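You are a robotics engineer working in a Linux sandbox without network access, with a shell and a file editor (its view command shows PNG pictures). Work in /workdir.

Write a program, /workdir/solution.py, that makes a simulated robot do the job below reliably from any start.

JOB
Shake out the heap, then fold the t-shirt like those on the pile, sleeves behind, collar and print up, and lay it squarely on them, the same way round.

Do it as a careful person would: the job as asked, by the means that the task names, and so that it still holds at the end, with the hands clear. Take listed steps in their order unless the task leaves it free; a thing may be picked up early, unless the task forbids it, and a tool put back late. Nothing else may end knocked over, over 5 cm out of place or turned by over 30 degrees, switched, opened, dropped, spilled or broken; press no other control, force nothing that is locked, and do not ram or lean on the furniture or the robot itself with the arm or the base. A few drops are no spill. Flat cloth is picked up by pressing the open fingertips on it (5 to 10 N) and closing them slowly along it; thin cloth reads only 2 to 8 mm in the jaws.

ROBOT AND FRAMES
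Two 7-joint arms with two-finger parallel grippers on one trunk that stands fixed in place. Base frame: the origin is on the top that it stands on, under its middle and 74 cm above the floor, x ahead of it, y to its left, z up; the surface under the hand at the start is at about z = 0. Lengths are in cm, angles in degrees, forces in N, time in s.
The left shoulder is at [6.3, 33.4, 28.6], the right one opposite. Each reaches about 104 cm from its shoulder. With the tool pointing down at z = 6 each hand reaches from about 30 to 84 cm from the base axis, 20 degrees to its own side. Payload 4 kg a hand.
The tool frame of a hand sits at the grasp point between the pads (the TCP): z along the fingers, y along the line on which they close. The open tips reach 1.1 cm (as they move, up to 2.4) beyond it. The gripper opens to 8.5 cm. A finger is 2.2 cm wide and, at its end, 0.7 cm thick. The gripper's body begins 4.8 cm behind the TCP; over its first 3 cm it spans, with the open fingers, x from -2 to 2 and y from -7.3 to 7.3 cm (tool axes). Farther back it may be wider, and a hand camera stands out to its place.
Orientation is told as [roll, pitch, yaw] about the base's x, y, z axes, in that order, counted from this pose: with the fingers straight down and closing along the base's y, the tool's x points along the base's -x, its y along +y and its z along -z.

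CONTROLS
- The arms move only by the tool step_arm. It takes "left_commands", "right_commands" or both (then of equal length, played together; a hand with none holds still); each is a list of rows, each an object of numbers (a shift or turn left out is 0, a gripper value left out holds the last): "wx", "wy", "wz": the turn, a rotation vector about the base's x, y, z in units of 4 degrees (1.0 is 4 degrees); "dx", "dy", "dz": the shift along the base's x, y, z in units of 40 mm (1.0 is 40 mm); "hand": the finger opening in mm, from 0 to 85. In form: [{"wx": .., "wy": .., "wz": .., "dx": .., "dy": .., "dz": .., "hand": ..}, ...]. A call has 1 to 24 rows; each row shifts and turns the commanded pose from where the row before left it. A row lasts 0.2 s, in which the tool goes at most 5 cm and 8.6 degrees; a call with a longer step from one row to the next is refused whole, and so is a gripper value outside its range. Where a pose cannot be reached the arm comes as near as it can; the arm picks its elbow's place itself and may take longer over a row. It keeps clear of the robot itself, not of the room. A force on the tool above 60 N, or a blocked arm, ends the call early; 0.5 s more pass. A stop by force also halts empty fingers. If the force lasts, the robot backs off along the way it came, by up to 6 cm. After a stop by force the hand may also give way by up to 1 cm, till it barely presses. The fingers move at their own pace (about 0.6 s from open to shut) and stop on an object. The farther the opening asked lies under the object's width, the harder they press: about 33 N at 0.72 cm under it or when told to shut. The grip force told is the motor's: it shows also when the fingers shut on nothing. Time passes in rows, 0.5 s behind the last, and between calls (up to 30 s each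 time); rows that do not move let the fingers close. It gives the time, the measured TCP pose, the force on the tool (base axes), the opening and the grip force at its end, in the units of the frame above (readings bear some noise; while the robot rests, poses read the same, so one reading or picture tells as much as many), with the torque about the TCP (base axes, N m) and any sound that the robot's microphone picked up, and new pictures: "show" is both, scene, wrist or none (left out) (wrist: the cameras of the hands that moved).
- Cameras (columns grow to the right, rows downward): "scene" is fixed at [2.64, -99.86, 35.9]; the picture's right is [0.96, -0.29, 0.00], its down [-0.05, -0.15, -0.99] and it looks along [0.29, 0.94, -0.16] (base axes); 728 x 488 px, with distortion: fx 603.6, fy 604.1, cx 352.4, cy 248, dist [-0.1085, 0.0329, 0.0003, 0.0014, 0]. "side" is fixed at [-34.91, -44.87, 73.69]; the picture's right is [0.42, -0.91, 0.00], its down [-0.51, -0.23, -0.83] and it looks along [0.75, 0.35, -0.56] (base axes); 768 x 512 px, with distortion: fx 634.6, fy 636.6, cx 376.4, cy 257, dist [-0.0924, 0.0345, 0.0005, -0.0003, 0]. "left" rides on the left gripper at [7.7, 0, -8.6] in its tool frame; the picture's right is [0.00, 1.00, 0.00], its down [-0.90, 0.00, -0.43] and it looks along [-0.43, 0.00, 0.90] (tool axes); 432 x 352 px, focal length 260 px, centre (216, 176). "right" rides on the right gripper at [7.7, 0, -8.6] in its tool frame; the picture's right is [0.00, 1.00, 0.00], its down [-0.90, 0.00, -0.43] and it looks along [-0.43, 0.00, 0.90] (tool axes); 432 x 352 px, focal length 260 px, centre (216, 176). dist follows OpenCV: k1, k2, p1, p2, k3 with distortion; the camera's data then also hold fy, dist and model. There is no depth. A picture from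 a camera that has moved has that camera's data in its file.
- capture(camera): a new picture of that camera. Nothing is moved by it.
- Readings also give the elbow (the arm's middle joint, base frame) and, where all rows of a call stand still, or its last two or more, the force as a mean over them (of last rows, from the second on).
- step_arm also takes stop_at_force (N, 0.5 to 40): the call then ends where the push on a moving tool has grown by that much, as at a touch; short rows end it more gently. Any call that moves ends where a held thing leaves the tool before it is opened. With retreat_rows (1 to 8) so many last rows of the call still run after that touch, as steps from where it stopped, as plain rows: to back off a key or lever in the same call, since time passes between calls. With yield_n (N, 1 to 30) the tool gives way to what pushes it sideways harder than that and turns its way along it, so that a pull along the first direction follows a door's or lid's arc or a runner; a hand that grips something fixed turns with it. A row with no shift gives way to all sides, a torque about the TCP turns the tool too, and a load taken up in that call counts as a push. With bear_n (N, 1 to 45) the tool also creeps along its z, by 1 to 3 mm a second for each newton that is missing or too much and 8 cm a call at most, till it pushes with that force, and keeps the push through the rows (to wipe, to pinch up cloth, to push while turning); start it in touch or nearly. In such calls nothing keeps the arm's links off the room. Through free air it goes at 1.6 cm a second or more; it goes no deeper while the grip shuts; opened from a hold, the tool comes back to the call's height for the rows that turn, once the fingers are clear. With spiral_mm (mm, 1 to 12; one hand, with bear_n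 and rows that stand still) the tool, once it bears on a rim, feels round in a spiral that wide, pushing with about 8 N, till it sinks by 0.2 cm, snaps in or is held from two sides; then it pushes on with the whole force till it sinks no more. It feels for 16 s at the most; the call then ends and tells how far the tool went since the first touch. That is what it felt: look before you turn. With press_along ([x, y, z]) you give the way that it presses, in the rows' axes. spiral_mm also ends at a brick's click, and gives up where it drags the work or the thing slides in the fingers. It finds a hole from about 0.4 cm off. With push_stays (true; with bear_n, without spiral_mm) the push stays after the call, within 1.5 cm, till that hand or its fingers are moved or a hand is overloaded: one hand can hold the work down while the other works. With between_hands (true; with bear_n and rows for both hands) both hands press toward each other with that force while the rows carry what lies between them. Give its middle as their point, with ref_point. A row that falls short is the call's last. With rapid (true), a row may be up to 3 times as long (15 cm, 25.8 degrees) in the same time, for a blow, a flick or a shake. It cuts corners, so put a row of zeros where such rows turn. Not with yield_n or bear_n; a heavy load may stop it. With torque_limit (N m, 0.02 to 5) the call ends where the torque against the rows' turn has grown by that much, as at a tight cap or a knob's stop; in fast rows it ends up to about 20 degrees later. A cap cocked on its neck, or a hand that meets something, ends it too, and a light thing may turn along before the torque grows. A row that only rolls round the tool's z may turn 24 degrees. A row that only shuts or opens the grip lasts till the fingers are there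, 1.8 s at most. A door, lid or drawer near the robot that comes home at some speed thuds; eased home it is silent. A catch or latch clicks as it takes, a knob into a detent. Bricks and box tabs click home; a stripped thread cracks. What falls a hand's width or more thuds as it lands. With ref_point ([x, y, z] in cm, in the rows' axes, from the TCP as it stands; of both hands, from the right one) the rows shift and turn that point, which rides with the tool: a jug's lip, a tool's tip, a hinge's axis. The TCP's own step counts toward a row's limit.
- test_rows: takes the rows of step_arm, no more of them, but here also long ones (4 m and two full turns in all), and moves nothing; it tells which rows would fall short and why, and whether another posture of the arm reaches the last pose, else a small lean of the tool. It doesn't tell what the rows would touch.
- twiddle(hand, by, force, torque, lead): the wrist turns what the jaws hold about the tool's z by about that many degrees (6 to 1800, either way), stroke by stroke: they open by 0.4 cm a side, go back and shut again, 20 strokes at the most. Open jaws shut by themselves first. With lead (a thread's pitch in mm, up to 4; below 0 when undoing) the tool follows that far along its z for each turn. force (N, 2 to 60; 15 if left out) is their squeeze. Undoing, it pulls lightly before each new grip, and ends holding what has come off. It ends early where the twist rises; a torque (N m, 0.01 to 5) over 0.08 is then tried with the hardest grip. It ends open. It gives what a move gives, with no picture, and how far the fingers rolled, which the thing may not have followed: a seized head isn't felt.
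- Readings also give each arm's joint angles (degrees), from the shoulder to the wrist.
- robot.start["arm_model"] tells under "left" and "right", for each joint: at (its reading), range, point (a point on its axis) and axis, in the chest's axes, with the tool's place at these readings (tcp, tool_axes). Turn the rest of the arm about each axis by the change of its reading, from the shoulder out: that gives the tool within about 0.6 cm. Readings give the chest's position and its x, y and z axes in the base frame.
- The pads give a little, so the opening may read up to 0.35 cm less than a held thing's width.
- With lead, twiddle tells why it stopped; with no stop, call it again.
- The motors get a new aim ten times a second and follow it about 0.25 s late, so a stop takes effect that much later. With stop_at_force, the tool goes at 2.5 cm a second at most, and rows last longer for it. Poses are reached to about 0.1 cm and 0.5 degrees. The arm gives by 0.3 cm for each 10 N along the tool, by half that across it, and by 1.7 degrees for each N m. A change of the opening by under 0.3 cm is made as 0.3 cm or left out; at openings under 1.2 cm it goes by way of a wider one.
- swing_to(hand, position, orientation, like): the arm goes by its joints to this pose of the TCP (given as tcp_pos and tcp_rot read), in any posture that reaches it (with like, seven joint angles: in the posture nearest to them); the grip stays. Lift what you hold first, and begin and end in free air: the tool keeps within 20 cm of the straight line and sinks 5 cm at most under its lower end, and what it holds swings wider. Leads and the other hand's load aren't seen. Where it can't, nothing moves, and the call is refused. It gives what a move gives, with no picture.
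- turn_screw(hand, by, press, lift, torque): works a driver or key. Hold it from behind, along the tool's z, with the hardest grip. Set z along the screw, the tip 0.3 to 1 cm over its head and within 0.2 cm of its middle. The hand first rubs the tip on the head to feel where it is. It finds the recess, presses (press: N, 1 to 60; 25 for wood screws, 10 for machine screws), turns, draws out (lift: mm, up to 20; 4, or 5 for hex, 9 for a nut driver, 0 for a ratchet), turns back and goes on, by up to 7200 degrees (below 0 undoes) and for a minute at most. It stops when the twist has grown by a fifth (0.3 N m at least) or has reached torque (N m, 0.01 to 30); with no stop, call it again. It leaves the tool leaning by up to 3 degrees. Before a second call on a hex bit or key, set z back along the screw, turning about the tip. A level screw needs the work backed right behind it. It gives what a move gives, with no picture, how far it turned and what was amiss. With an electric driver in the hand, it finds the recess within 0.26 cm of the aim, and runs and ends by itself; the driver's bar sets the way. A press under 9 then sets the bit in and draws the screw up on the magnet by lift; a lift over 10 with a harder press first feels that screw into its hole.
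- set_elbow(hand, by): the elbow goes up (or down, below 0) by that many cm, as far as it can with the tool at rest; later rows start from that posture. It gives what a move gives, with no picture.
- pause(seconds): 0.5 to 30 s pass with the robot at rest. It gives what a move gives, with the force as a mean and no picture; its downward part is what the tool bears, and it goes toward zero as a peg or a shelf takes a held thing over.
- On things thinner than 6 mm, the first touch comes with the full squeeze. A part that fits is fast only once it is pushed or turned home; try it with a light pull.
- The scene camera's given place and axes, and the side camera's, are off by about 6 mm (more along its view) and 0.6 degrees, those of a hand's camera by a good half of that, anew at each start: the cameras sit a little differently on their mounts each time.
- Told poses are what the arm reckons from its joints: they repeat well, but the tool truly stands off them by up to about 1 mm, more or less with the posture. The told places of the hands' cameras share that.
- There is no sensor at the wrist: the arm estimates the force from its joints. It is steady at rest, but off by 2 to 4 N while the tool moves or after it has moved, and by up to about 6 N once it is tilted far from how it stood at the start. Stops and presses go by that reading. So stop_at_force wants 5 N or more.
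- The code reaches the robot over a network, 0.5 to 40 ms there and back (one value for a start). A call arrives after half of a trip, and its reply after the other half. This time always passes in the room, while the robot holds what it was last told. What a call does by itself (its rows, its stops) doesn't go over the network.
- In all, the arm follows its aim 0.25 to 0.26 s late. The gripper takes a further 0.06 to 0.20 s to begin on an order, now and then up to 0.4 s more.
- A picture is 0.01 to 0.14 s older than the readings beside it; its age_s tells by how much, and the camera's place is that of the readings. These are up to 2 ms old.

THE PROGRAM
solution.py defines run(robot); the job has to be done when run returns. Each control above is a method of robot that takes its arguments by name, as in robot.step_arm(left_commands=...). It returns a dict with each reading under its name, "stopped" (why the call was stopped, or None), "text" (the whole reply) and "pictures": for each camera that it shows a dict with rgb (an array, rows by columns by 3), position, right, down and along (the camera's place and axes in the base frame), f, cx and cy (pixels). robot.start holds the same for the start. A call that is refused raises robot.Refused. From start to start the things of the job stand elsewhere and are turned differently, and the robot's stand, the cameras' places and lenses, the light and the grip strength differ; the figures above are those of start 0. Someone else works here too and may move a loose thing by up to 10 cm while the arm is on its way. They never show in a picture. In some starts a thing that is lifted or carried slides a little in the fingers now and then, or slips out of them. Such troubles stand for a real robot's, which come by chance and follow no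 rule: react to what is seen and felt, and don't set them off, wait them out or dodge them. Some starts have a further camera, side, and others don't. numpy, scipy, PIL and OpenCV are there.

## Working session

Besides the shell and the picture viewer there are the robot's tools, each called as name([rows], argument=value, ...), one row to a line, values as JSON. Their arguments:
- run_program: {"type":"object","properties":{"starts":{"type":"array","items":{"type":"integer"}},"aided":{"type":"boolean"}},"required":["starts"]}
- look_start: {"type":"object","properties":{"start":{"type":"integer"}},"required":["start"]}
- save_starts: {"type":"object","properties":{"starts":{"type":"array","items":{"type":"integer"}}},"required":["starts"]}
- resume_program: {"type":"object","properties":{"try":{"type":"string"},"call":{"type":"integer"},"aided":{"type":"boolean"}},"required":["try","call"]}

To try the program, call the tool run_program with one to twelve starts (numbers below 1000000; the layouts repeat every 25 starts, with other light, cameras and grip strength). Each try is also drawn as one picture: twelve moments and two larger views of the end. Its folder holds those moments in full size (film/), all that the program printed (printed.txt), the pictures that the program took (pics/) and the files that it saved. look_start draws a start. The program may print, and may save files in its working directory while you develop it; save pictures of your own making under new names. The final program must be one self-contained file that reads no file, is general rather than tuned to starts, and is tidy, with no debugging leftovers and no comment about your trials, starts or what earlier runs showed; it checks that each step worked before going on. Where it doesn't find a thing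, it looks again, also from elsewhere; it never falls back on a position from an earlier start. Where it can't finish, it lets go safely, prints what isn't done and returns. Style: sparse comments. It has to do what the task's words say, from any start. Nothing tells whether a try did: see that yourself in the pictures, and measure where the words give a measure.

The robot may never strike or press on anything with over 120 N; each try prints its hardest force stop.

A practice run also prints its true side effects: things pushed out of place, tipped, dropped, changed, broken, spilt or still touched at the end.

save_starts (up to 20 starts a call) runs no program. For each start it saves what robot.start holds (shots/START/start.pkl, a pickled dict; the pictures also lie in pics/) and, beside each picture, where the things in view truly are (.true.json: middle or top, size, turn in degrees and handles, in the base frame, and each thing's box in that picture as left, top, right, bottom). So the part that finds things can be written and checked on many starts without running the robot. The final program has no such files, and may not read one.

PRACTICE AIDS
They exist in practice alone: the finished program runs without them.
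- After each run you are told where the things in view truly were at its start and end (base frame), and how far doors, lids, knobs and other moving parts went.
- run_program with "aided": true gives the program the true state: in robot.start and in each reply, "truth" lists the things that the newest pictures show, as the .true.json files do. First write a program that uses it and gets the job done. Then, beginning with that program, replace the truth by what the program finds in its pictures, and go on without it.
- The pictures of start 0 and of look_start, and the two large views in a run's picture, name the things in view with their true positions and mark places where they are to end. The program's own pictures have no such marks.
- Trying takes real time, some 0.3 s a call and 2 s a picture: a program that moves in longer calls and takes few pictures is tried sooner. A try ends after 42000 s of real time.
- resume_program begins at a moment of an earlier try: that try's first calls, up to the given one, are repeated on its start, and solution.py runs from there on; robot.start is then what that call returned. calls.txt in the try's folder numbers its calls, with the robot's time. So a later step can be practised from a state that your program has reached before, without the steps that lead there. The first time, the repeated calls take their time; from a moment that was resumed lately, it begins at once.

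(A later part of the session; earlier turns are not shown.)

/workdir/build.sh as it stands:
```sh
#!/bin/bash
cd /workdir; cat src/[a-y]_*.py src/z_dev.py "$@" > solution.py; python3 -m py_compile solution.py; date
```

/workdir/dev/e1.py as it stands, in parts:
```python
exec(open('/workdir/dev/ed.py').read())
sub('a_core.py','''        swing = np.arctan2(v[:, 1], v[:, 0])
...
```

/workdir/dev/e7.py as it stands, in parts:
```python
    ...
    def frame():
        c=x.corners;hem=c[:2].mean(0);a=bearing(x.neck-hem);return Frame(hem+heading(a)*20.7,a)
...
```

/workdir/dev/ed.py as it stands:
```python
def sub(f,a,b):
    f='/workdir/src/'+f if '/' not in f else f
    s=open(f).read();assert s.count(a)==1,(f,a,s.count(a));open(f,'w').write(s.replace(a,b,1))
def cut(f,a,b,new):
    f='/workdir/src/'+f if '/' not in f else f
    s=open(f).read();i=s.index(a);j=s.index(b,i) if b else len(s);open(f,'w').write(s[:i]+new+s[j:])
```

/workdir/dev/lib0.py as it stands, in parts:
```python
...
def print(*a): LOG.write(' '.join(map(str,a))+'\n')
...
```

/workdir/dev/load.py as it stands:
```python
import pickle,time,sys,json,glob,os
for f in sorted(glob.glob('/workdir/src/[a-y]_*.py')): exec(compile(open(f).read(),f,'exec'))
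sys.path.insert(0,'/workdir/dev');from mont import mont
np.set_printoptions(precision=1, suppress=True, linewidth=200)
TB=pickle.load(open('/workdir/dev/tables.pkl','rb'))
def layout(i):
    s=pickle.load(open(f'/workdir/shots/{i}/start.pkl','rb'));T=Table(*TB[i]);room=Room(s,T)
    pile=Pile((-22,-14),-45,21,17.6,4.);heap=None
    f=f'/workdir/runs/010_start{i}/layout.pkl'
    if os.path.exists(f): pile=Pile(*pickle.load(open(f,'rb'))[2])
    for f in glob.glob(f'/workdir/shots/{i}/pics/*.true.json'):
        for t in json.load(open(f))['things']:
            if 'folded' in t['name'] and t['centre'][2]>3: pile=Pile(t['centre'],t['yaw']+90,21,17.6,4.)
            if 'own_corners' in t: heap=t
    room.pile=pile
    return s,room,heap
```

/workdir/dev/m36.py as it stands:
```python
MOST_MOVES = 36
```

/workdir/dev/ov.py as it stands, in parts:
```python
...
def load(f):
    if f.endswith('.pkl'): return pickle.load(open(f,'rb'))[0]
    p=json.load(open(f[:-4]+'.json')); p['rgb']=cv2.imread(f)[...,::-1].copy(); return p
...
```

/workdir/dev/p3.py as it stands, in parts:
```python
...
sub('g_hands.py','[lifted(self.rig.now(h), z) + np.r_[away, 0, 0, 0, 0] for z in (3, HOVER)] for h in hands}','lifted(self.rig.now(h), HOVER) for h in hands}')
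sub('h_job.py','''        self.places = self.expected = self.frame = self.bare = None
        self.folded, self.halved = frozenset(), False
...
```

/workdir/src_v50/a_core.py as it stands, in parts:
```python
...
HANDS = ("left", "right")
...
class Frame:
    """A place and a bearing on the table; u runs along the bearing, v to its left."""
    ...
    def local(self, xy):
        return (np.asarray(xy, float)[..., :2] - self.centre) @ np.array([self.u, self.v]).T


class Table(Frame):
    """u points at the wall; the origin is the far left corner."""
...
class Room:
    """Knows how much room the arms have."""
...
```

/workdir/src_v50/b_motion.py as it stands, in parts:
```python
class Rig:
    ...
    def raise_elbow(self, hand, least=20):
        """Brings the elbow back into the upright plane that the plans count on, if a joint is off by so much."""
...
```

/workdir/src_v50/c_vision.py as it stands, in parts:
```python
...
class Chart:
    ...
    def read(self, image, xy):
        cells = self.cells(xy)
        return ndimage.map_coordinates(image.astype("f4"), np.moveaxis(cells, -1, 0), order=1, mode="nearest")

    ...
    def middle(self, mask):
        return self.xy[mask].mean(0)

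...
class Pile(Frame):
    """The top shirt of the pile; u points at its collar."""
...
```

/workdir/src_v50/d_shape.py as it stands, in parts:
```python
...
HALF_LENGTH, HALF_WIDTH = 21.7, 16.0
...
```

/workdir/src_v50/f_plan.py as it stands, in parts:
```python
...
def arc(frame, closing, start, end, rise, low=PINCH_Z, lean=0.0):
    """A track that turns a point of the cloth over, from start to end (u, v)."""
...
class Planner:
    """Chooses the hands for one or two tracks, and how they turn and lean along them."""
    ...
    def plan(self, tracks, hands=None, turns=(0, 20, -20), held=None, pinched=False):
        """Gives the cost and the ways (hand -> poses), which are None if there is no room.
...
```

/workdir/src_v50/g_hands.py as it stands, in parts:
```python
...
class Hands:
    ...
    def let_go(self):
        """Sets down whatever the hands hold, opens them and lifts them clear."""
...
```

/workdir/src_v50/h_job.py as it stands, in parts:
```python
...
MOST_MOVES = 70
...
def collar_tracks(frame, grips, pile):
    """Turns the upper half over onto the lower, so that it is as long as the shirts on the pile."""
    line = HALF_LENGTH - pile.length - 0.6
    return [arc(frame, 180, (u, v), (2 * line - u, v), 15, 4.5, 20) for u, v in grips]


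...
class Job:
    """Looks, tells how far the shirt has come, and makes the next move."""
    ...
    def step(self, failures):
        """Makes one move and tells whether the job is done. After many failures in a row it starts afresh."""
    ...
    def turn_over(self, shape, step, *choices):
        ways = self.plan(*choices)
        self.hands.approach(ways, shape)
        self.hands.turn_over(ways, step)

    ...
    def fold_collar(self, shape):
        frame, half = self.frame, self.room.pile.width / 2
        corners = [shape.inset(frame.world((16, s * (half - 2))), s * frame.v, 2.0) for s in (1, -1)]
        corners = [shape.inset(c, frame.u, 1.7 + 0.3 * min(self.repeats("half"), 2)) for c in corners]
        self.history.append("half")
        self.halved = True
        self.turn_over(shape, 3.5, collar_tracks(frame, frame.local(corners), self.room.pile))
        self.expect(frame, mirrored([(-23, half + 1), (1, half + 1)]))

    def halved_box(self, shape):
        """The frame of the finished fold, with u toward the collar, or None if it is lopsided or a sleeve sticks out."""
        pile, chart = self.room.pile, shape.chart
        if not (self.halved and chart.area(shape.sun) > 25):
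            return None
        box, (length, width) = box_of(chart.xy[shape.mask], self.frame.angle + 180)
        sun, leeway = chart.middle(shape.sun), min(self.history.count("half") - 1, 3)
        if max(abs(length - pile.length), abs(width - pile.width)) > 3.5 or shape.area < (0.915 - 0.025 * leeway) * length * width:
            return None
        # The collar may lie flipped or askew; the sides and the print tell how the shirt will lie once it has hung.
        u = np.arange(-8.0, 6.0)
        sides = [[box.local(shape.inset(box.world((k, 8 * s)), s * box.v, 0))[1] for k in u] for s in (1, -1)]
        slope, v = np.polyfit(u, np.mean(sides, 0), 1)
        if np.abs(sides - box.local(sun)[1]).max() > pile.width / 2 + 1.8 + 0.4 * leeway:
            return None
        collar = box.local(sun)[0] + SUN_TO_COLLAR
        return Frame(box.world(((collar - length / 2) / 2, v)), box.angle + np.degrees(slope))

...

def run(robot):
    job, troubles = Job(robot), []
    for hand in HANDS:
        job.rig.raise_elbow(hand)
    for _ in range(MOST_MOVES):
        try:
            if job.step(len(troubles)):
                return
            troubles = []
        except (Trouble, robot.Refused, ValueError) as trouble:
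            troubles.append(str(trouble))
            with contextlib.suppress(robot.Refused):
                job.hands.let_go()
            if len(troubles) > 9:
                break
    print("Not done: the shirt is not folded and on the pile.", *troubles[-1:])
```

```bash
cd /workdir; cat > dev/t_collar.py <<'E'
exec(open('/workdir/dev/load.py').read())
s,room,heap=layout(1);room.pile=Pile((28.1,-40.6),39.1,22.3,18.4,4.6);P=Planner(room)
print(room.table.centre,room.table.angle)
room=Room(s,Table((11.7,58.4),45.0));room.pile=Pile((28.1,-40.6),39.1,22.3,18.4,4.6);P=Planner(room)
F=Frame((39,-6.6),222)
o=pickle.load(open('/workdir/runs/050_start901/shape_24.pkl','rb'))[0];uv=F.local(o)
for v in (7.2,-7.2): print(uv[np.abs(uv[:,1]-v)<.5][:,0].max())
for u in (19.5,19,18.5,18,17.5,17,16):
    line = HALF_LENGTH - 22.3 - 0.6
    out=[]
    for v in (6.5,7.2,7.8):
        t=[arc(F,180,(u,k*v),(2*line-u,k*v),15,4.5,20) for k in (1,-1)]
        out.append(P.plan(t)[0])
    print(u,np.array(out))
E
python3 dev/t_collar.py; sed -n 95,303p src/a_core.py
```

```text
[13.3 58.7] 44.0
21.522613222740834
20.039161685844814
19.5 [inf inf inf]
19 [333.7 327.1   inf]
18.5 [263.5 232.9 230.4]
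18 [139.6 127.2 123.4]
17.5 [111.3 103.1  95.5]
17 [90.5 79.5 74.1]
16 [72.9 63.5 55.1]
        lean = np.linalg.norm(way[:, 4:], axis=1)
        spin = np.linalg.norm(d[:, 3:], axis=1) * (1 + np.maximum(lean[1:], lean[:-1]) / 230)
        cost = np.maximum(cost, np.maximum(np.linalg.norm(d[:, :3], axis=1) / step, spin / turn))
    knots = np.r_[0, np.cumsum(cost)]
    t = np.linspace(0, knots[-1], int(np.ceil(knots[-1])) + 1)
    return {h: np.stack([np.interp(t, knots, c) for c in w.T], 1) for h, w in ways.items()}


def jump(angles):
    return np.abs(np.diff(angles, axis=0)).max(initial=0)


def from_segments(points, rods):
    """The distance of points from the nearest of some rods (end, end, radius)."""
    flat = np.reshape(points, (-1, 3)).T.astype("f4")
    a, b, radius = (np.array(c, "f4") for c in zip(*rods))
    length = np.linalg.norm(b - a, axis=1)[:, None]
    way = (b - a) / length
    t = way @ flat - (way * a).sum(1)[:, None]
    squares = (flat * flat).sum(0) - 2 * a @ flat + (a * a).sum(1)[:, None] - t * t + (t - np.clip(t, 0, length)) ** 2
    return (np.sqrt(np.abs(squares)) - radius[:, None]).min(0).reshape(np.shape(points)[:-1])


class Frame:
    """A place and a bearing on the table; u runs along the bearing, v to its left."""

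    def __init__(self, centre, angle):
        self.centre, self.angle = np.array(centre[:2], float), float(angle)
        self.u, self.v = heading(angle), heading(angle + 90)

    def world(self, uv):
        return self.centre + np.asarray(uv, float) @ np.array([self.u, self.v])

    def carry(self, poses):
        """Hand poses that are given in this frame, in the base frame."""
        leans = self.world(poses[..., 4:]) - self.centre
        return np.concatenate([self.world(poses[..., :2]), poses[..., 2:4] + [0, self.angle], leans], -1)

    def local(self, xy):
        return (np.asarray(xy, float)[..., :2] - self.centre) @ np.array([self.u, self.v]).T


class Table(Frame):
    """u points at the wall; the origin is the far left corner."""

    def from_wall(self, points):
        return -self.local(points)[..., 0]

    def inside(self, points):
        uv = self.local(points)
        return np.minimum(-uv, uv + TABLE_SIZE).min(-1)


# ---------------------------------------------------------------- the arms

class Arm:
    """Elbow-up kinematics of one arm and a model of its bulk as balls."""

    HAND = np.array([[0, 0, -31, 5], [0, 0, -25, 4.6], [0, 0, -19, 4.2], [0, 0, -14, 4.2], [0, 0, -9, 4.2],
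                     [7.7, 0, -9, 2.2], [5.5, 2.6, -14, 2.6], [5.5, -2.6, -14, 2.6], [-5, 0, -9, 2.2],
                     [0, 4.6, -6, 2.4], [0, -4.6, -6, 2.4], [0, 1.5, -1, 1.6], [0, -1.5, -1, 1.6]], float)
    UPPER, FORE = np.array([0.3, 0.55, 0.8, 1.0]), np.array([0.25, 0.5, 0.75])
    RADII = np.r_[5.5, 5.5, 6, 6.5, 5.5, 5, 4.6, HAND[:, 3]]
    LIMITS = np.array([[-170, -120, 5, -170, -114, -168], [170, 120, 143.5, 170, 114, 168]], float)

    def __init__(self, start, hand):
        model = start["arm_model"][hand]
        points = np.array(model["point"]) + start["chest position"]
        self.model, self.points = model, np.vstack([points, np.add(model["tcp"], start["chest position"])])
        self.shoulder = at(points[0], points[1][2])
        self.upper = np.linalg.norm(points[3] - points[1])
        self.fore = np.linalg.norm(points[5] - points[3])
        self.tool = np.linalg.norm(np.array(model["tcp"]) - model["point"][5])

    def joints(self, poses):
        """Swing, shoulder, elbow and the three wrist angles, with the axes of the tool."""
        poses = np.atleast_2d(poses)
        axes = tool_axes(poses)
        v = poses[:, :3] - self.tool * axes[:, :, 2] - self.shoulder
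        inward = -0.6 * np.sign(self.shoulder[1])
        swing = (np.arctan2(v[:, 1], v[:, 0]) - inward + np.pi) % (2 * np.pi) + inward - np.pi
        bend = ((v ** 2).sum(1) - self.upper ** 2 - self.fore ** 2) / (2 * self.upper * self.fore)
        elbow = np.arccos(np.clip(bend, -1, 1))
        lift = (np.arctan2(np.hypot(v[:, 0], v[:, 1]), v[:, 2])
                - np.arctan2(self.fore * np.sin(elbow), self.upper + self.fore * np.cos(elbow)))
        m = np.swapaxes(about(2, swing) @ about(1, lift + elbow), 1, 2) @ axes * [-1, -1, 1]
        s = np.where(m[:, 0, 2] < 0, -1, 1)
        wrist = (np.arctan2(s * m[:, 1, 2], s * m[:, 0, 2]), s * np.arccos(np.clip(m[:, 2, 2], -1, 1)),
                 np.arctan2(s * m[:, 2, 1], -s * m[:, 2, 0]))
        return np.degrees(np.stack([swing, lift, elbow, *wrist], 1)), axes

    def poses(self, q):
        q = np.radians(q)
        upper = about(2, q[:, 0]) @ about(1, q[:, 1])
        fore = upper @ about(1, q[:, 2])
        axes = fore @ about(2, q[:, 3]) @ about(1, q[:, 4]) @ about(2, q[:, 5]) * [-1, -1, 1]
        tcp = self.shoulder + self.upper * upper[:, :, 2] + self.fore * fore[:, :, 2] + self.tool * axes[:, :, 2]
        return poses_of(tcp, axes)

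    def chain(self, readings):
        """The places of the seven joints and the TCP, the joints' axes and the tool's axes at these readings."""
        axes = np.array(self.model["axis"])
        turns = Rotation.from_rotvec(axes * np.subtract(readings, self.model["at"])[:, None], degrees=True).as_matrix()
        turns = np.array(list(itertools.accumulate(turns, np.matmul)))
        links = np.einsum("nij,nj->ni", turns, np.diff(self.points, axis=0))
        return (np.cumsum(np.vstack([self.points[0], links]), 0), np.einsum("nij,nj->ni", turns, axes),
                turns[-1] @ np.transpose(self.model["tool_axes"]))

    def drift(self, readings, way):
        """The upper arm's roll and the elbow's real place along a way: the arm follows it with the least turning."""
        q, rolls, elbows = np.array(readings, float), [], []
        for target, target_axes in zip(way[:, :3], tool_axes(way)):
            for _ in range(3):
                points, axes, tool = self.chain(q)
                rates = np.c_[np.cross(axes, points[-1] - points[:-1]) / 100, axes]
                error = np.r_[(target - points[-1]) / 100, Rotation.from_matrix(target_axes @ tool.T).as_rotvec()]
                q += np.degrees(rates @ np.linalg.solve(rates.T @ rates + 1e-4 * np.eye(6), error))
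            rolls.append(abs(q[2]))
            elbows.append(points[3])
        return np.array(rolls), np.array(elbows)

    def upright(self, hand_pose):
        """The seven readings with which the elbow stands in the upright plane."""
        (q,), side = self.joints(hand_pose)[0], np.sign(self.shoulder[1])
        return np.array([-side * q[0], q[1], 0, q[2], side * q[3], q[4], side * q[5]])

    def balls(self, elbows, tcps, axes):
        hand = tcps[:, None] + np.swapaxes(axes @ self.HAND[:, :3].T, 1, 2)
        upper = self.shoulder + self.UPPER[:, None] * (elbows - self.shoulder)[:, None]
        fore = elbows[:, None] + self.FORE[:, None] * (hand[:, 0] - elbows)[:, None]
        return np.concatenate([upper, fore, hand], 1)

    def body(self, poses):
        """The balls' centres and the joints' slack, counted so that it compares with a clearance in cm."""
        poses = np.atleast_2d(poses)
        q, axes = self.joints(poses)
        r = np.radians(q)
        balls = self.balls(self.shoulder + self.upper * (about(2, r[:, 0]) @ about(1, r[:, 1]))[:, :, 2], poses[:, :3], axes)
        wrist = balls[:, 7] - self.shoulder
        slack = np.minimum(q - self.LIMITS[0], self.LIMITS[1] - q) * 0.6
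        stretch = self.upper + self.fore - 1.0 - np.linalg.norm(wrist, axis=1)
        bent = np.maximum(0.6 * (q[:, 4] - 5), -1)  # a straight wrist may flip, so it is a last resort
        return balls, np.c_[slack, stretch, bent, np.hypot(wrist[:, 0], wrist[:, 1]) - 8], q


class Room:
    """Knows how much room the arms have."""

    FIXED = [((0, 0, 11), (-15.5, 0, 72), 2.0), ((-15.5, 0, 72), (-15.5, 0, 110), 3.0),
             ((-8, 0, 10.5), (5, 0, 10.5), 3.0), ((0, 0, 0), (0, 0, 4), 4.8)]
    GAP = 2.5

    def __init__(self, start, table):
        self.arms = {h: Arm(start, h) for h in HANDS}
        self.bases = {h: (at(arm.shoulder, 0), arm.shoulder, 6.0) for h, arm in self.arms.items()}
        self.table, self.pile = table, None

    def clearance(self, hand, balls):
        """The room that each ball has to spare, without regard to the other arm."""
        radii, z, uv = Arm.RADII, balls[..., 2], self.table.local(balls.reshape(-1, 3)).reshape(len(balls), -1, 2)
        gaps = np.minimum(-uv[..., 0], from_segments(balls, self.FIXED + [self.bases[OTHER[hand]]]))
        gaps[:, 8:] = np.minimum(gaps[:, 8:], from_segments(balls[:, 8:], [self.bases[hand]]))
        gaps = np.minimum(gaps - self.GAP, uv[..., 1] + TABLE_SIZE[1] + 5) - radii
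        return np.minimum(gaps, 3 * np.minimum(CEILING - radii - z, z - np.where(radii > 2, radii + 0.5, -99)))

    def gaps(self, hand, poses):
        """The clearances and the joints' slack at each pose; also the balls and joints."""
        balls, slack, q = self.arms[hand].body(poses)
        return np.c_[self.clearance(hand, balls), slack], balls, q

    def alone(self, hand, poses):
        """The least of the gaps at each pose; also the balls and joints."""
        gaps, balls, q = self.gaps(hand, poses)
        return gaps.min(1), balls, q

    def around(self, points):
        """How far points are from the wall, the mast and the arms' bases."""
        return np.minimum(self.table.from_wall(points), from_segments(points, self.FIXED + list(self.bases.values())))

    def passage(self, *ends):
        """The middle of a way; if an end lies behind the mast, the gap between the mast and the right arm."""
        behind = any(x < 0 and y > -30 for x, y in ends)
        return self.arms["right"].shoulder[:2] / 2 if behind else np.mean(ends, 0)

    def apart(self, a, b):
        """The room between each set of balls of one arm and each of the other."""
        gaps = distance.cdist(np.swapaxes(a, 0, 1).reshape(-1, 3), np.swapaxes(b, 0, 1).reshape(-1, 3))
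        gaps = (gaps.reshape(len(Arm.RADII), -1) - Arm.RADII[:, None]).min(0).reshape(len(a), -1, len(b))
        return (gaps - Arm.RADII[:, None]).min(1) - self.GAP

    def beside(self, hand, balls, others):
        """The least room of an arm's balls at each step, with the other arm at rest or moving in step."""
        gaps = self.apart(balls, others)
        return np.minimum(self.clearance(hand, balls).min(1), gaps[:, 0] if len(others) == 1 else gaps.diagonal())

    def spare(self, ways):
        """The least room along ways (hand -> poses, or one pose for a hand at rest)."""
        least, balls = 99.0, []
        for hand, way in ways.items():
            room, b, q = self.alone(hand, way)
            balls.append(b)
            if len(room) > 1:
                least = min(least, room.min())
            if jump(q) > 45:
                return -50.0
        if len(balls) == 2:
            gaps = self.apart(*balls)
            least = min(least, (gaps if 1 in gaps.shape else gaps.diagonal()).min())
        return least
```

```bash
cd /workdir; for s in 900 901 902 903 904 905 906 907 908 909 910 911; do grep -v '^#' runs/050_start$s/log.txt | grep -B1 "^HALVED" | grep -v '^--' | awk -v s=$s '/^LOOK/{n=$2} /^HALVED/{print s":"n, $2=="None"?"REJ":"ok", substr($0,index($0,"box"))}' | cut -c1-140; done; cat dev/tile.py
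```

```text
900:5 ok box (array([43.4,  2.5]), 425) [21.2 16.8 95.2] [-2.7 -0.7]
901:10 REJ box (array([ 48.7, -12.4]), 322) [21.5 20.2 88.9] [-3.6 -0.6]
901:20 REJ box (array([ 53.4, -19.5]), 315) [22.  20.3 86.4] [-2.7 -0.2]
901:35 ok box (array([ 49.4, -13.1]), 330) [21.3 18.3 86.6] [-3.  -1.4]
902:6 REJ box (array([40.2,  1.4]), 286) [21.8 18.8 87.9] [-2.4  1.2]
902:16 ok box (array([28.6, -0.5]), 239) [21.9 17.8 94.3] [-3.3  1.1]
903:8 ok box (array([45.2, -3.1]), 298) [23.3 17.2 97.4] [-2.6  1.4]
904:5 ok box (array([31.4, 11.7]), 440) [22.  17.8 95.4] [-3.4  0.7]
905:7 REJ box (array([34.9, 20.1]), 104) [23.1 18.6 89.6] [-2.7 -1.1]
905:15 ok box (array([45.5,  4.7]), 423) [22.9 16.4 98.4] [-1.9 -0.4]
906:5 REJ box (array([39.6, 10.9]), 396) [20.  28.6 79.3] [-4.2 -1.6]
906:14 ok box (array([44.7,  1.4]), 419) [21.5 18.2 96.2] [-2.7 -0.1]
907:5 REJ box (array([32.9, 10.7]), 91) [22.6 17.9 90.5] [-2.9  0.8]
907:14 ok box (array([29.9, 11.7]), 443) [22.6 17.  98.4] [-2.6 -1.2]
908:6 ok box (array([43.6, -2.3]), 308) [23.3 17.1 98.3] [-2.1  0.3]
909:6 ok box (array([44.2,  0.1]), 295) [22.2 16.4 97.7] [-2.6 -0.2]
910:5 ok box (array([ 48.6, -17.8]), 315) [21.  18.2 93. ] [-3.7  0.3]
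911:5 ok box (array([43.3,  1.4]), 422) [22.9 17.2 95. ] [-2.9  0.5]
# tile.py RUN half px cols start:tag,tag ... : top views with outline, planned pinches and truth
exec(open('/workdir/dev/sheet.py').read().split("if __name__")[0])
a=sys.argv;r=float(a[2]);s=float(a[3]);ims=[]
for item in a[5:]:
    n,tags=item.split(':');d=f'/workdir/runs/{int(a[1]):03d}_start{n}'
    tags=[os.path.basename(f)[5:-4] for f in sorted(glob.glob(d+'/look_*.pkl'),key=os.path.getmtime)] if tags=='*' else tags.split(',')
    for tag in tags:
        if not os.path.exists(f'{d}/look_{tag}.pkl'): continue
        i,t,c=pickle.load(open(f'{d}/look_{tag}.pkl','rb'));ang=0;z=.4
        if tag[0].isalpha(): pl=pickle.load(open(d+'/pile.pkl','rb'));ang=pl['angle'];z=6.5
        pic=getview(d,i)[0];im=top(pic,c,r,s,z,ang);F=Frame(c,ang)
        im=np.clip(im*(205/max(np.percentile(im,97),1)),0,255).astype('u1')
        px=lambda P:((r-F.local(np.atleast_2d(P))[:,::-1])*s).astype('i4')
        if tag[0].isalpha(): cv2.polylines(im,[px(F.world(mirrored([(-11.45,9.45),(11.45,9.45)])))],True,(0,0,255),1)
        for k,p in enumerate(t.get('own_corners',[])+[t.get('neck',[0,0,0])]): cv2.circle(im,tuple(map(int,px(p[:2])[0])),2,[(0,0,255),(255,0,255),(0,255,255)][k//2],-1)
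        name=''
        if os.path.exists(f'{d}/move_{tag}.pkl'):
            name,w=pickle.load(open(f'{d}/move_{tag}.pkl','rb'))
            for k in w.values(): e=heading(k[0,3]+90)*1.75;cv2.polylines(im,[px([k[0,:2]-e,k[0,:2]+e])],False,(255,255,255),2)
        cv2.putText(im,f'{n}:{tag} {name}',(2,13),0,.45,(0,0,255),1);ims.append(im)
mont(ims,'/workdir/dev/a.png',int(a[4]),ims[0].shape[1])
```

```bash
cd /workdir; python3 dev/tile.py 50 17 10 4 901:10,20,35 902:6,16 905:7 906:5 907:5
```

```text
(no output)
```

View /workdir/dev/a.png

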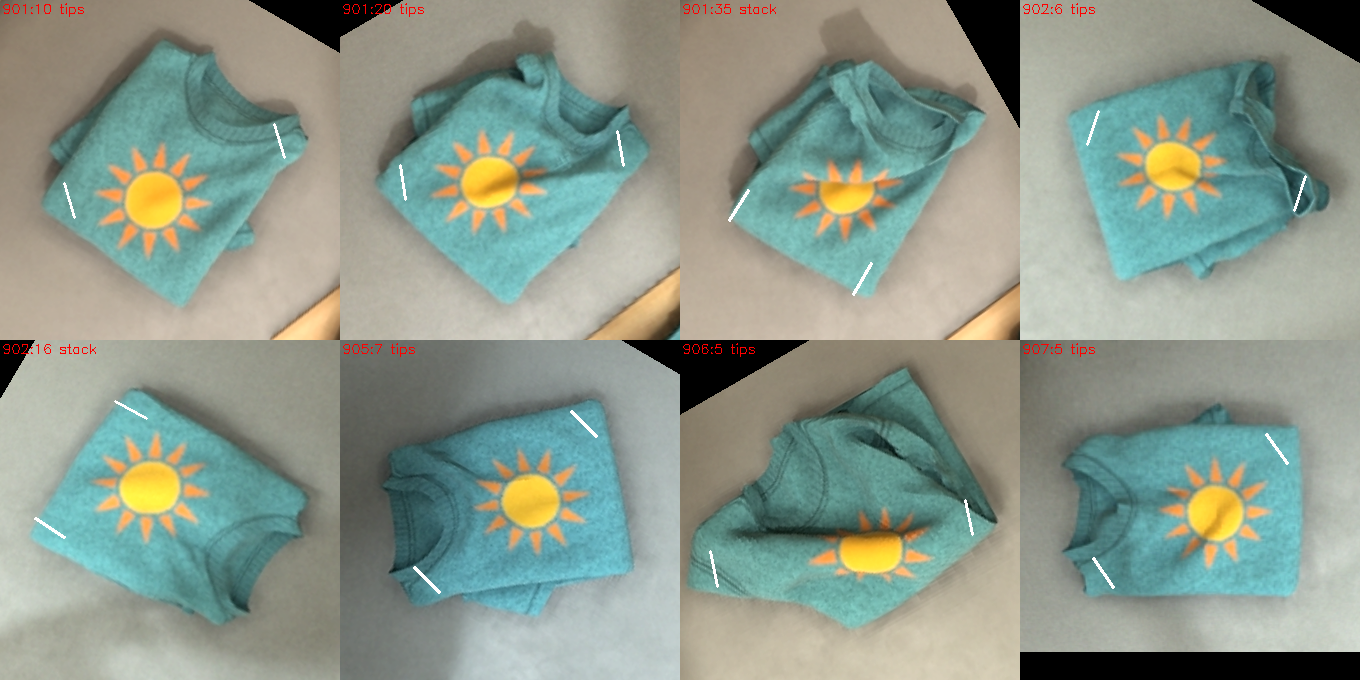

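```bash
cd /workdir; cat > /tmp/e.py <<'E'
exec(open('/workdir/dev/ed.py').read())
sub('h_job.py','''        self.turn_over(shape, 3.5, collar_tracks(frame, frame.local(corners), self.room.pile))
''','''        self.turn_over(shape, 3.5, *(collar_tracks(frame, frame.local(corners) - (0.7 * k, 0), self.room.pile) for k in range(3)))
''')
sub('h_job.py','''        sun, leeway = chart.middle(shape.sun), min(self.history.count("half") - 1, 3)
        if max(abs(length - pile.length), abs(width - pile.width)) > 3.5 or shape.area < (0.915 - 0.025 * leeway) * length * width:
''','''        sun, refolds = chart.middle(shape.sun), min(sum(move == "half" for move, _ in itertools.groupby(self.history)) - 1, 5)
        if max(abs(length - pile.length), abs(width - pile.width)) > 3.5 or shape.area < (0.915 - 0.012 * refolds) * length * width:
''')
sub('h_job.py','1.8 + 0.4 * leeway','1.8 + 0.25 * refolds')
cut('h_job.py','def run(robot):',None,'''def run(robot):
    job, moves, troubles = Job(robot), 0, []
    for hand in HANDS:
        job.rig.raise_elbow(hand)
    while (moves < MOST_MOVES or job.bare) and len(troubles) < 10:
        moves += 1
        try:
            if job.step(len(troubles)):
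                return
            troubles = []
        except (Trouble, robot.Refused, ValueError) as trouble:
            troubles.append(str(trouble))
            with contextlib.suppress(robot.Refused):
                job.hands.let_go()
    print("Not done: the shirt is not folded and on the pile.", *troubles[-1:])
''')
E
python3 /tmp/e.py; ./build.sh dev/m36.py; (python3 dev/fake.py 1 | tail -4 | cut -c1-200) & (python3 dev/fake.py 12 | tail -4 | cut -c1-200); wait
```

```text
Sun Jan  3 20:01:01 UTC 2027
SURVEY over [ 0.  -0.1  0.   0. ] shift [0. 0. 3.] bare [10.2  9.  11.1  9. ] [ 24.7 -43.5   4. ]
NEAT True
HISTORY ['tips', 'hem', 'side 1', 'side -1', 'half', 'stack']
1 118s
SURVEY over [-0.1 -0.   0.2 -0.2] shift [ 0.  -0.   2.9] bare [10.2  9.  11.1  9. ] [-19.7 -10.4   4.1]
NEAT True
HISTORY ['draw', 'tips', 'hem', 'side 1', 'side -1', 'half', 'stack']
12 189s
```

```bash
cd /workdir; sed -n 1,94p src/a_core.py; cat src/b_motion.py src/e_look.py
```

```text
"""Shake out a t-shirt, fold it and lay it on the pile. Lengths in cm, angles in degrees, base frame."""
import contextlib
import functools
import itertools

import cv2
import numpy as np
from scipy import linalg, ndimage, optimize
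from scipy.spatial import distance
from scipy.spatial.transform import Rotation

HANDS = ("left", "right")
OTHER = {"left": "right", "right": "left"}
UP = np.array([0.0, 0.0, 1.0])
DOWN_POSE = np.diag([-1.0, 1.0, -1.0])
CAMERA_AT = np.array([7.7, 0.0, -8.6])
CAMERA_AXES = np.array([[0.0, 1.0, 0.0], [-0.903, 0.0, -0.43], [-0.43, 0.0, 0.903]])  # right, down, along
CEILING = 78.5  # underside of the wall cupboard, less a margin
TABLE_SIZE = (80.0, 120.0)


class Trouble(Exception):
    """A step did not work; look again and choose anew."""


class NoWay(Trouble):
    """The arms cannot get to where they are wanted."""


# ---------------------------------------------------------------- geometry

def unit(v):
    v = np.asarray(v, float)
    return v / max(np.linalg.norm(v), 1e-9)


def heading(angle):
    return np.array([np.cos(np.radians(angle)), np.sin(np.radians(angle))])


def bearing(v):
    return float(np.degrees(np.arctan2(v[1], v[0])))


def wrap(angle):
    return (angle + 180.0) % 360.0 - 180.0


def across(v):
    return np.array([-v[1], v[0]])


def at(xy, z):
    return np.array([xy[0], xy[1], z], float)


def about(axis, angle):
    """Rotation matrices about axis 1 (y) or 2 (z) for an array of angles in radians."""
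    i, j = ((2, 0), (0, 1))[axis - 1]
    m = np.zeros(np.shape(angle) + (3, 3))
    m[..., axis, axis] = 1
    m[..., i, i] = m[..., j, j] = np.cos(angle)
    m[..., j, i] = np.sin(angle)
    m[..., i, j] = -m[..., j, i]
    return m


def pose(xy, z, yaw, lean=(0.0, 0.0)):
    """A hand pose: the TCP, the bearing of the camera's side, and how far the hand leans toward x and y."""
    return np.array([xy[0], xy[1], z, yaw, lean[0], lean[1]], float)


def tool_axes(poses):
    poses = np.atleast_2d(poses)
    tip = np.stack([-poses[:, 5], poses[:, 4], 0 * poses[:, 4]], 1)
    return (Rotation.from_rotvec(tip, degrees=True).as_matrix()
            @ about(2, np.radians(poses[:, 3])) @ np.diag([1.0, -1.0, -1.0]))


def poses_of(points, axes):
    back = -axes[:, :, 2]
    slope = np.hypot(back[:, 0], back[:, 1])
    lean = back[:, :2] * (np.degrees(np.arctan2(slope, back[:, 2])) / np.maximum(slope, 1e-9))[:, None]
    upright = Rotation.from_rotvec(np.c_[lean[:, 1], -lean[:, 0], 0 * slope], degrees=True).as_matrix() @ axes
    yaw = np.degrees(np.unwrap(np.arctan2(upright[:, 1, 0], upright[:, 0, 0])))
    return np.c_[points, yaw, lean]


def in_rows(ways, step=4.8, turn=8.2):
    """Cuts ways (hand -> equally many poses) into equally many steps, each short enough for a row."""
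    ways = {h: np.asarray(w, float) for h, w in ways.items()}
    cost = 1e-6
    for way in ways.values():
        d = np.diff(way, axis=0)


class Rig:
    """Moves the arms and keeps their newest readings."""

    def __init__(self, robot, room):
        self.robot, self.room, self.state = robot, room, robot.start
        self.random = np.random.default_rng(0)

    def now(self, hand):
        axes = Rotation.from_euler("xyz", self.state[hand + "_tcp_rot"], degrees=True).as_matrix() @ DOWN_POSE
        return poses_of(np.array([self.state[hand + "_tcp_pos"]]), axes[None])[0]

    def width(self, hand):
        return self.state[hand + "_width"]

    def squeeze(self, hand):
        return self.state[hand + "_finger_force"]

    def holds(self, hand):
        return 0.06 < self.width(hand) < 4.5 and self.squeeze(hand) > 1.5

    def picture(self, camera):
        return self.robot.capture(camera=camera)["pictures"][camera]

    def settle(self):
        self.state = self.robot.pause(seconds=0.5)

    def play(self, rows, **options):
        """Gives why the rows were stopped, or None."""
        self.state = self.robot.step_arm(**{h + "_commands": r for h, r in rows.items()}, **options)
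        return self.state["stopped"]

    @staticmethod
    def rows(way, opening=None):
        axes = tool_axes(way)
        turns = Rotation.from_matrix(axes[1:] @ np.swapaxes(axes[:-1], 1, 2)).as_rotvec(degrees=True)
        steps = np.c_[np.diff(way[:, :3], axis=0), turns] / 4
        rows = [dict(zip(("dx", "dy", "dz", "wx", "wy", "wz"), map(float, s))) for s in steps]
        if opening is not None:
            rows[0]["hand"] = opening
        return rows

    def from_here(self, hand, way):
        way = np.atleast_2d(np.array(way, float))
        here = self.now(hand)
        here[3] = way[0, 3] + wrap(here[3] - way[0, 3])
        return np.vstack([here, way])

    def safe_rows(self, hand, ways):
        """For how many rows the elbow's drift neither winds the arm up nor takes it too near to something."""
        arm, way, room = self.room.arms[hand], ways[hand], self.room
        rolls, elbows = arm.drift(self.state[hand + "_joint angles"], way)
        others = room.arms[OTHER[hand]].body(ways.get(OTHER[hand], self.now(OTHER[hand])))[0]
        planned = arm.body(way)[0]
        gaps = room.beside(hand, arm.balls(elbows, way[:, :3], tool_axes(way)), others)
        off = np.linalg.norm(elbows - planned[:, 3], axis=1)
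        near = (gaps < np.minimum(room.beside(hand, planned, others) - 1.2, 0.5)) & (np.gradient(gaps) < 0)
        return np.argmax(np.r_[(near & (off > 2.5))[1:] | (rolls[1:] > max(40, rolls[0] + 15)), True])

    def follow(self, ways, step=4.8, opening=None, tries=3):
        """Leads the hands along their ways together, also on past a slip, and checks that they got there."""
        ways = in_rows({h: self.from_here(h, w) for h, w in ways.items()}, step)
        done, count = 0, len(next(iter(ways.values()))) - 1
        while done < count:
            size = int(np.ceil((count - done) / np.ceil((count - done) / 24)))
            part = {h: w[done:done + size + 1] for h, w in ways.items()}
            for hand in ways:
                if self.safe_rows(hand, part) < size:
                    self.raise_elbow(hand, 12)
            size = max(min(self.safe_rows(hand, part) for hand in ways), 1)
            stopped = self.play({h: self.rows(w[:size + 1], opening) for h, w in part.items()})
            if stopped:
                self.settle()
                if "left the tool" not in stopped:
                    raise Trouble(stopped)
            off = np.max([np.linalg.norm(w[:size + 1, :3] - self.now(h)[:3], axis=1) for h, w in part.items()], 0)
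            if stopped or off[-1] > 1.5:
                if not tries:
                    raise NoWay("a hand fell short")
                for hand in HANDS:
                    self.raise_elbow(hand, 12)
                rest = {h: w[min(done + off.argmin() + 1, count):] for h, w in ways.items()}
                return self.follow(rest, step, opening, tries - 1)
            done += size

    def can_follow(self, ways):
        """Asks the robot whether it would get along these ways."""
        reply = self.robot.test_rows(**{h + "_commands": self.rows(self.from_here(h, w)) for h, w in ways.items()})
        return not any("fall short" in key for key in reply)

    def route(self, hand, start, goal, other, floor=16.0):
        """A free way for one hand while the other rests, or None. Knots in joint space are bent till it is free."""
        room, arm = self.room, self.room.arms[hand]
        resting = room.alone(OTHER[hand], other)[1]

        def gaps(way):
            spare, balls, q = room.alone(hand, way)
            return np.minimum(spare, room.apart(balls, resting)[:, 0]), q

        ends = gaps(np.array([start, goal]))[0]
        if ends[1] < -1.8:
            return None
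        need = min(0.0, ends.min() - 0.4)
        raised = [p + [0, 0, max(floor - p[2], 0), 0, 0, 0] for p in (start, goal)]
        for i, p in enumerate((start, goal)):
            if gaps(raised[i][None])[0][0] < need:
                raised[i] = p
        first, last = arm.joints(np.array(raised))[0]
        lowest = min(floor, raised[0][2], raised[1][2]) - 2

        def judge(vias):
            knots = np.vstack([first, vias, last])
            middle = arm.poses(np.vstack([np.linspace(a, b, 10) for a, b in zip(knots, knots[1:])]))
            way = np.vstack([start, middle, goal])
            way[:, 3] = np.unwrap(way[:, 3], period=360)
            way = in_rows({hand: way})[hand]
            gap, q = gaps(way)
            least = min(gap.min(), middle[:, 2].min() - lowest, 45 - jump(q))
            return 20 * min(least - need, 0) - (np.maximum(2 - gap, 0) ** 1.5).sum() - 0.3 * len(way), least, way, vias

        best = judge(np.linspace(first, last, 5)[1:-1])
        for attempt in range(400):
            if best[1] > (np.clip(ends.min() - 0.1, 0.5, 1.5) if attempt < 80 else need):
                break
            bend = np.outer(self.random.choice([0, 0.5, 1], 3), self.random.normal(size=6) * (self.random.random(6) < 0.5))
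            vias = best[3] + bend * [25, 15, 20, 10, 15, 40] * self.random.choice([0.3, 1])
            best = max(best, judge(np.clip(vias, Arm.LIMITS[0] + 2, Arm.LIMITS[1] - 2)), key=lambda c: c[0])
        return best[2] if best[1] >= need else None

    def travel(self, goals, opening=None):
        """Takes empty hands to their goals, one after the other."""
        for hand in HANDS:
            self.unwind(hand)
        for detour in (False, True):
            for order in itertools.permutations(goals):
                legs = [(h, self.rest(h)) for h in HANDS] * detour + [(h, goals[h]) for h in order]
                for legs in (legs, legs[1::-1] + legs[2:])[:1 + detour]:
                    place, ways = {h: self.now(h) for h in HANDS}, []
                    for hand, goal in legs:
                        ways.append(self.route(hand, place[hand], goal, place[OTHER[hand]]))
                        place[hand] = goal
                        if ways[-1] is None:
                            break
                    else:
                        with contextlib.suppress(NoWay):
                            for (hand, _), way in zip(legs, ways):
                                self.follow({hand: way[1:]}, opening=opening)
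                                self.raise_elbow(hand)
                            return
        raise NoWay("no free way for the arms")

    def sweep(self, hand, steps):
        """For steps of the seven joints: the TCP, the tool's axes and the least room."""
        arm, other = self.room.arms[hand], self.room.arms[OTHER[hand]]
        points, _, axes = map(np.array, zip(*map(arm.chain, steps)))
        elbow = other.chain(self.state[OTHER[hand] + "_joint angles"])[0][3:4]
        others = other.balls(elbow, self.now(OTHER[hand])[None, :3], tool_axes(self.now(OTHER[hand])))
        return points[:, 7], axes, self.room.beside(hand, arm.balls(points[:, 3], points[:, 7], axes), others)

    def swing(self, hand, tcp, axes, like):
        angles = Rotation.from_matrix(axes @ DOWN_POSE).as_euler("xyz", degrees=True)
        self.state = self.robot.swing_to(hand=hand, position=tcp.tolist(), orientation=angles.tolist(), like=like.tolist())

    def raise_elbow(self, hand, least=20):
        """Brings the elbow back into the upright plane that the plans count on, if a joint is off by so much."""
        readings, here = self.state[hand + "_joint angles"], self.now(hand)
        like = self.room.arms[hand].upright(here)
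        if np.abs(like - readings).max() < least:
            return
        tcps, _, gaps = self.sweep(hand, np.linspace(readings, like, 15))
        wander = np.linalg.norm(tcps - np.linspace(tcps[0], tcps[-1], 15), axis=1).max()
        if wander < min(here[2] - 9, 1.0 if self.holds(hand) else 15) and gaps.min() > min(gaps[0], gaps[-1], 1) - 1:
            with contextlib.suppress(self.robot.Refused):
                return self.swing(hand, here[:3], tool_axes(here)[0], like)
        with contextlib.suppress(self.robot.Refused):
            self.state = self.robot.set_elbow(hand=hand, by=20)

    def unwind(self, hand):
        """If an arm has wound itself up, takes it to its rest by its joints, in short swings."""
        arm, first = self.room.arms[hand], np.array(self.state[hand + "_joint angles"])
        if np.abs(arm.upright(self.now(hand)) - first).max() < 70 or self.holds(hand):
            return
        last = arm.upright(self.rest(hand, self.now(OTHER[hand])))
        for attempt in range(400):
            via = first + (last - first) * self.random.random(7) + self.random.normal(0, attempt / 15, 7)
            via = np.clip(via, *np.transpose(arm.model["range"]) * 0.97)
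            steps = np.vstack([np.linspace(a, b, int(jump([a, b]) / 12) + 2)[:-1] for a, b in ((first, via), (via, last))] + [last])
            tcps, axes, gaps = self.sweep(hand, steps)
            if gaps.min() > min(gaps[0], 1) - 0.5 and tcps[:, 2].min() > min(tcps[0, 2] - 0.5, 16):
                with contextlib.suppress(self.robot.Refused):
                    for i in np.arange(len(steps) - 1, 0, -2)[::-1]:
                        self.swing(hand, tcps[i], axes[i], steps[i])
                return

    def rest(self, hand, avoid=None):
        """A pose beside the working place, clear of the wall and of the other arm's way."""
        base = self.room.arms[hand].shoulder[:2]
        bearings = np.arange(45, -100, -7) * (1 if hand == "left" else -1)
        poses = np.array([pose(base + 27 * heading(a), z, a) for a in bearings for z in (30, 38)])
        room, balls, _ = self.room.alone(hand, poses)
        if avoid is not None:
            room = np.minimum(room, self.room.apart(balls, self.room.alone(OTHER[hand], avoid)[1]).min(1) - 1)
        return poses[np.argmax(room >= min(2.0, room.max()))]

    def bring(self, ways, opening):
        """Takes the hands to the beginnings of their ways; a hand that has none goes aside."""
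        goals = {h: np.atleast_2d(w)[0] for h, w in ways.items()}
        for hand in set(HANDS) - set(ways):
            goals[hand] = self.rest(hand, np.atleast_2d(ways[OTHER[hand]]))
        self.travel({h: g for h, g in goals.items() if h in ways or np.linalg.norm(self.now(h)[:3] - g[:3]) > 2}, opening)


class Eyes:
    """Takes the hand cameras to where they see something."""

    def __init__(self, rig):
        self.rig, self.room, self.station = rig, rig.room, None

    def view(self, camera):
        poses = {h: self.rig.now(h) for h in HANDS}
        return View(self.rig.picture(camera), self.room, poses, camera if camera in HANDS else None)

    def stations(self, hand, points, height, slant):
        """Poses that see the points, those first whose line of sight has the slant asked for."""
        leans = range(-36, 37, 6)
        options = np.array(list(itertools.product(range(0, 360, 15), leans, leans, (0, 6, 12), (-0.33, -0.22, -0.1))))
        poses = np.c_[np.zeros((len(options), 3)), options[:, :3]]
        axes, target = tool_axes(poses), (points.min(0) + points.max(0)) / 2
        sight = np.einsum("nij,nj->ni", axes, CAMERA_AXES[2] + options[:, 4:] * CAMERA_AXES[1])
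        sight /= np.linalg.norm(sight, axis=1)[:, None]
        eye = target + sight * ((height - options[:, 3] - target[2]) / np.minimum(sight[:, 2], -0.1))[:, None]
        poses[:, :3] = eye - axes @ CAMERA_AT
        x, y, z = np.einsum("kj,nij,npi->knp", CAMERA_AXES, axes, points - eye[:, None], optimize=True)
        x, y = x / z, y / z
        missed = (np.abs(x) > 0.8) | (y < -0.65) | behind_fingers(x, y)
        cost = 40 * np.linalg.norm(sight[:, :2] - slant, axis=1) + 0.3 * options[:, 3] + 45 * missed.mean(1)
        near = np.argsort(cost)[:4000]
        poses, cost = poses[near], cost[near]
        room, _, q = self.room.alone(hand, poses)
        present = self.room.arms[hand].joints(self.rig.now(hand))[0]
        cost += 0.02 * np.abs(q - present).max(1) + 0.08 * np.abs(q[:, 3]) + 2 * np.maximum(3 - room, 0)
        order = [i for i in np.argsort(cost) if room[i] > 0.5 and abs(q[i, 3]) < 60]
        return [(cost[i], hand, poses[i]) for i in order[:40:8]]

    def look_at(self, points, height=57.0, slant=(0.0, 0.0), hands=HANDS):
        options = [s for h in hands for s in self.stations(h, np.atleast_2d(points), height, slant)]
        for _, hand, station in sorted(options, key=lambda s: s[0]):
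            with contextlib.suppress(Trouble):
                return self.look_from(hand, station)
        raise Trouble("no place to look from")

    def look_from(self, hand, station):
        self.rig.bring({hand: station}, 85)
        self.rig.settle()
        self.station = hand, station
        return self.view(hand)

    def pile_at(self, near):
        """Looks at a place from three sides and measures the pile, if it is there."""
        hand = min(HANDS, key=lambda h: np.linalg.norm(near - self.room.arms[h].shoulder[:2]))
        for _ in range(3):
            view = self.look_at([at(near + 16 * heading(a), 4) for a in range(0, 360, 45)], 48, hands=[hand])
            chart = Chart([view], self.room.table, 4.0)
            parts = [b for b in chart.blobs(chart.cloth, 60) if np.linalg.norm(chart.middle(b) - near) < 20]
            if not parts or chart.area(parts[0] & chart.sun) < 15:
                return None
            aimed, near = near, chart.middle(parts[0])
            if np.linalg.norm(near - aimed) < 3.5:
                break
        return read_pile([view] + self.beside(hand, near), self.room.table, near)

    def beside(self, hand, near):
        """Two more views from either side. The hand only shifts, so that errors in the camera's aim cancel out."""
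        rig, here = self.rig, self.rig.now(hand)
        pairs = [here + np.outer((1, -1), np.r_[far * heading(here[3] + 90 + turn), 0, 0, 0, 0]) + [0, 0, rise, 0, 0, 0]
                 for far in (11, 7, 4) for turn in (0, 25, -25, 50, -50) for rise in (0, -6, 5)]
        for pair in pairs:
            if self.room.spare({**in_rows({hand: [here, *pair]}), OTHER[hand]: rig.now(OTHER[hand])}) > -0.5:
                views = []
                for station in pair:
                    rig.follow({hand: station})
                    rig.settle()
                    views.append(self.view(hand))
                return views
        return [self.look_at(at(near, 4), 42, s * heading(here[3] + 90), [hand]) for s in (-0.3, 0.3)]

    def search(self, inspect, ignore=None):
        """Inspects the teal things in sight, then the parts of the table that aren't, till something is found."""
        table, tried = self.room.table, []
        views = [self.view(camera) for camera in self.rig.robot.start["pictures"]]
        for _ in range(10):
            chart = Chart(views, table, 3.0)
            wanted = chart.on_table & (ignore.distance(chart.xy) > 0 if ignore else True)
            parts = sorted(chart.blobs(chart.cloth & wanted, 30), key=lambda b: 0 if ignore else -(b & chart.sun).sum())
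            places = [chart.middle(b) for b in parts]
            unseen = ndimage.distance_transform_edt((chart.count == 0) & wanted) * chart.CELL
            if unseen.max() > 4:
                places.append(chart.place(np.unravel_index(unseen.argmax(), unseen.shape)))
            places += [table.world([-u, -v]) for v in (60, 100, 20) for u in (60, 25)]
            near = next((p for p in places if all(np.linalg.norm(p - t) > 10 for t in tried)), None)
            if near is None:
                break
            tried.append(near)
            try:
                found = inspect(near)
            except Trouble:
                continue
            if found:
                return found
            views += [self.view(h) for h in HANDS]
        return None

    def shirt_at(self, places, z=0.4):
        """The outline of the loose shirt at about these places, from as many views as it takes to see all round it."""
        places, pile = np.atleast_2d(places), self.room.pile
        near, views = places.mean(0), []
        height = np.clip(28 + 1.2 * np.linalg.norm(places - near, axis=1).max(), 46, 57)
        for slant in ((0, 0), (0, 0), (0, 0.25), (0, -0.25), (0.25, 0)):
            views.append(self.look_at(np.c_[places, np.zeros(len(places))], height, slant))
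            chart = Chart(views, self.room.table, z)
            parts = chart.blobs(chart.cloth & ~chart.behind(pile), 40)
            parts = [b for b in parts if pile.distance(chart.middle(b)) > 3 or np.linalg.norm(chart.middle(b) - near) < 10]
            if not parts:
                return None
            unseen = chart.unseen_rim(parts[0])
            if unseen.sum() < 25:
                break
            places = chart.xy[ndimage.binary_dilation(unseen, iterations=12)]
            places = places[::len(places) // 20]
        return Shape(chart, parts[0])

    def confirm(self, shape, hands):
        """Checks from close by that the cloth still lies as it did."""
        if any(shape.has_moved(self.view(hand), self.room.pile) for hand in hands):
            raise Trouble("the shirt has been moved")


class Survey:
    """The pile from above each of its four sides: how far the cloth reaches there, and where the print is.

    A later survey looks from the same stations, so that errors in the cameras' aim cancel out.
    """

    def __init__(self, eyes, pile, earlier=None):
        self.pile, self.stations, self.reach, views = pile, [], [], []
        for k, out in enumerate((pile.u, pile.v, -pile.u, -pile.v)):
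            rim = [at(pile.centre + far * out + aside * across(out), 4) for far in (-3, 15) for aside in (-11, 0, 11)]
            views.append(eyes.look_from(*earlier.stations[k]) if earlier else eyes.look_at(rim, 46, -0.1 * out))
            self.stations.append(eyes.station)
            chart = Chart(views[-1:], eyes.room.table, 4.0)
            parts = [chart.xy[b] for b in chart.blobs(chart.cloth, 20) if pile.distance(chart.xy[b]).min() < -3]
            self.reach.append(max([np.sort((xy - pile.centre) @ out)[-8] for xy in parts], default=0))
        self.sun = locate_sun(views, eyes.room.table, pile.centre)

    def change(self, earlier):
        """How much farther the cloth reaches at each side, and how the print has shifted (u, v, z)."""
        shift = np.full(3, np.inf)
        if self.sun is not None and earlier.sun is not None:
            shift = np.r_[self.pile.local(self.sun) - self.pile.local(earlier.sun), self.sun[2] - earlier.sun[2]]
        return np.maximum(np.subtract(self.reach, earlier.reach), 0), shift
```

```bash
cd /workdir; cp -r src src_v51; cat src/[a-y]_*.py > solution.py; python3 -m py_compile solution.py; cp solution.py final_v51.py; grep -n "open(\|pickle\|import os\|print(\|truth" solution.py; wc solution.py
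```

```text
1895:    print("Not done: the shirt is not folded and on the pile.", *troubles[-1:])
 1895 12084 97970 solution.py
```

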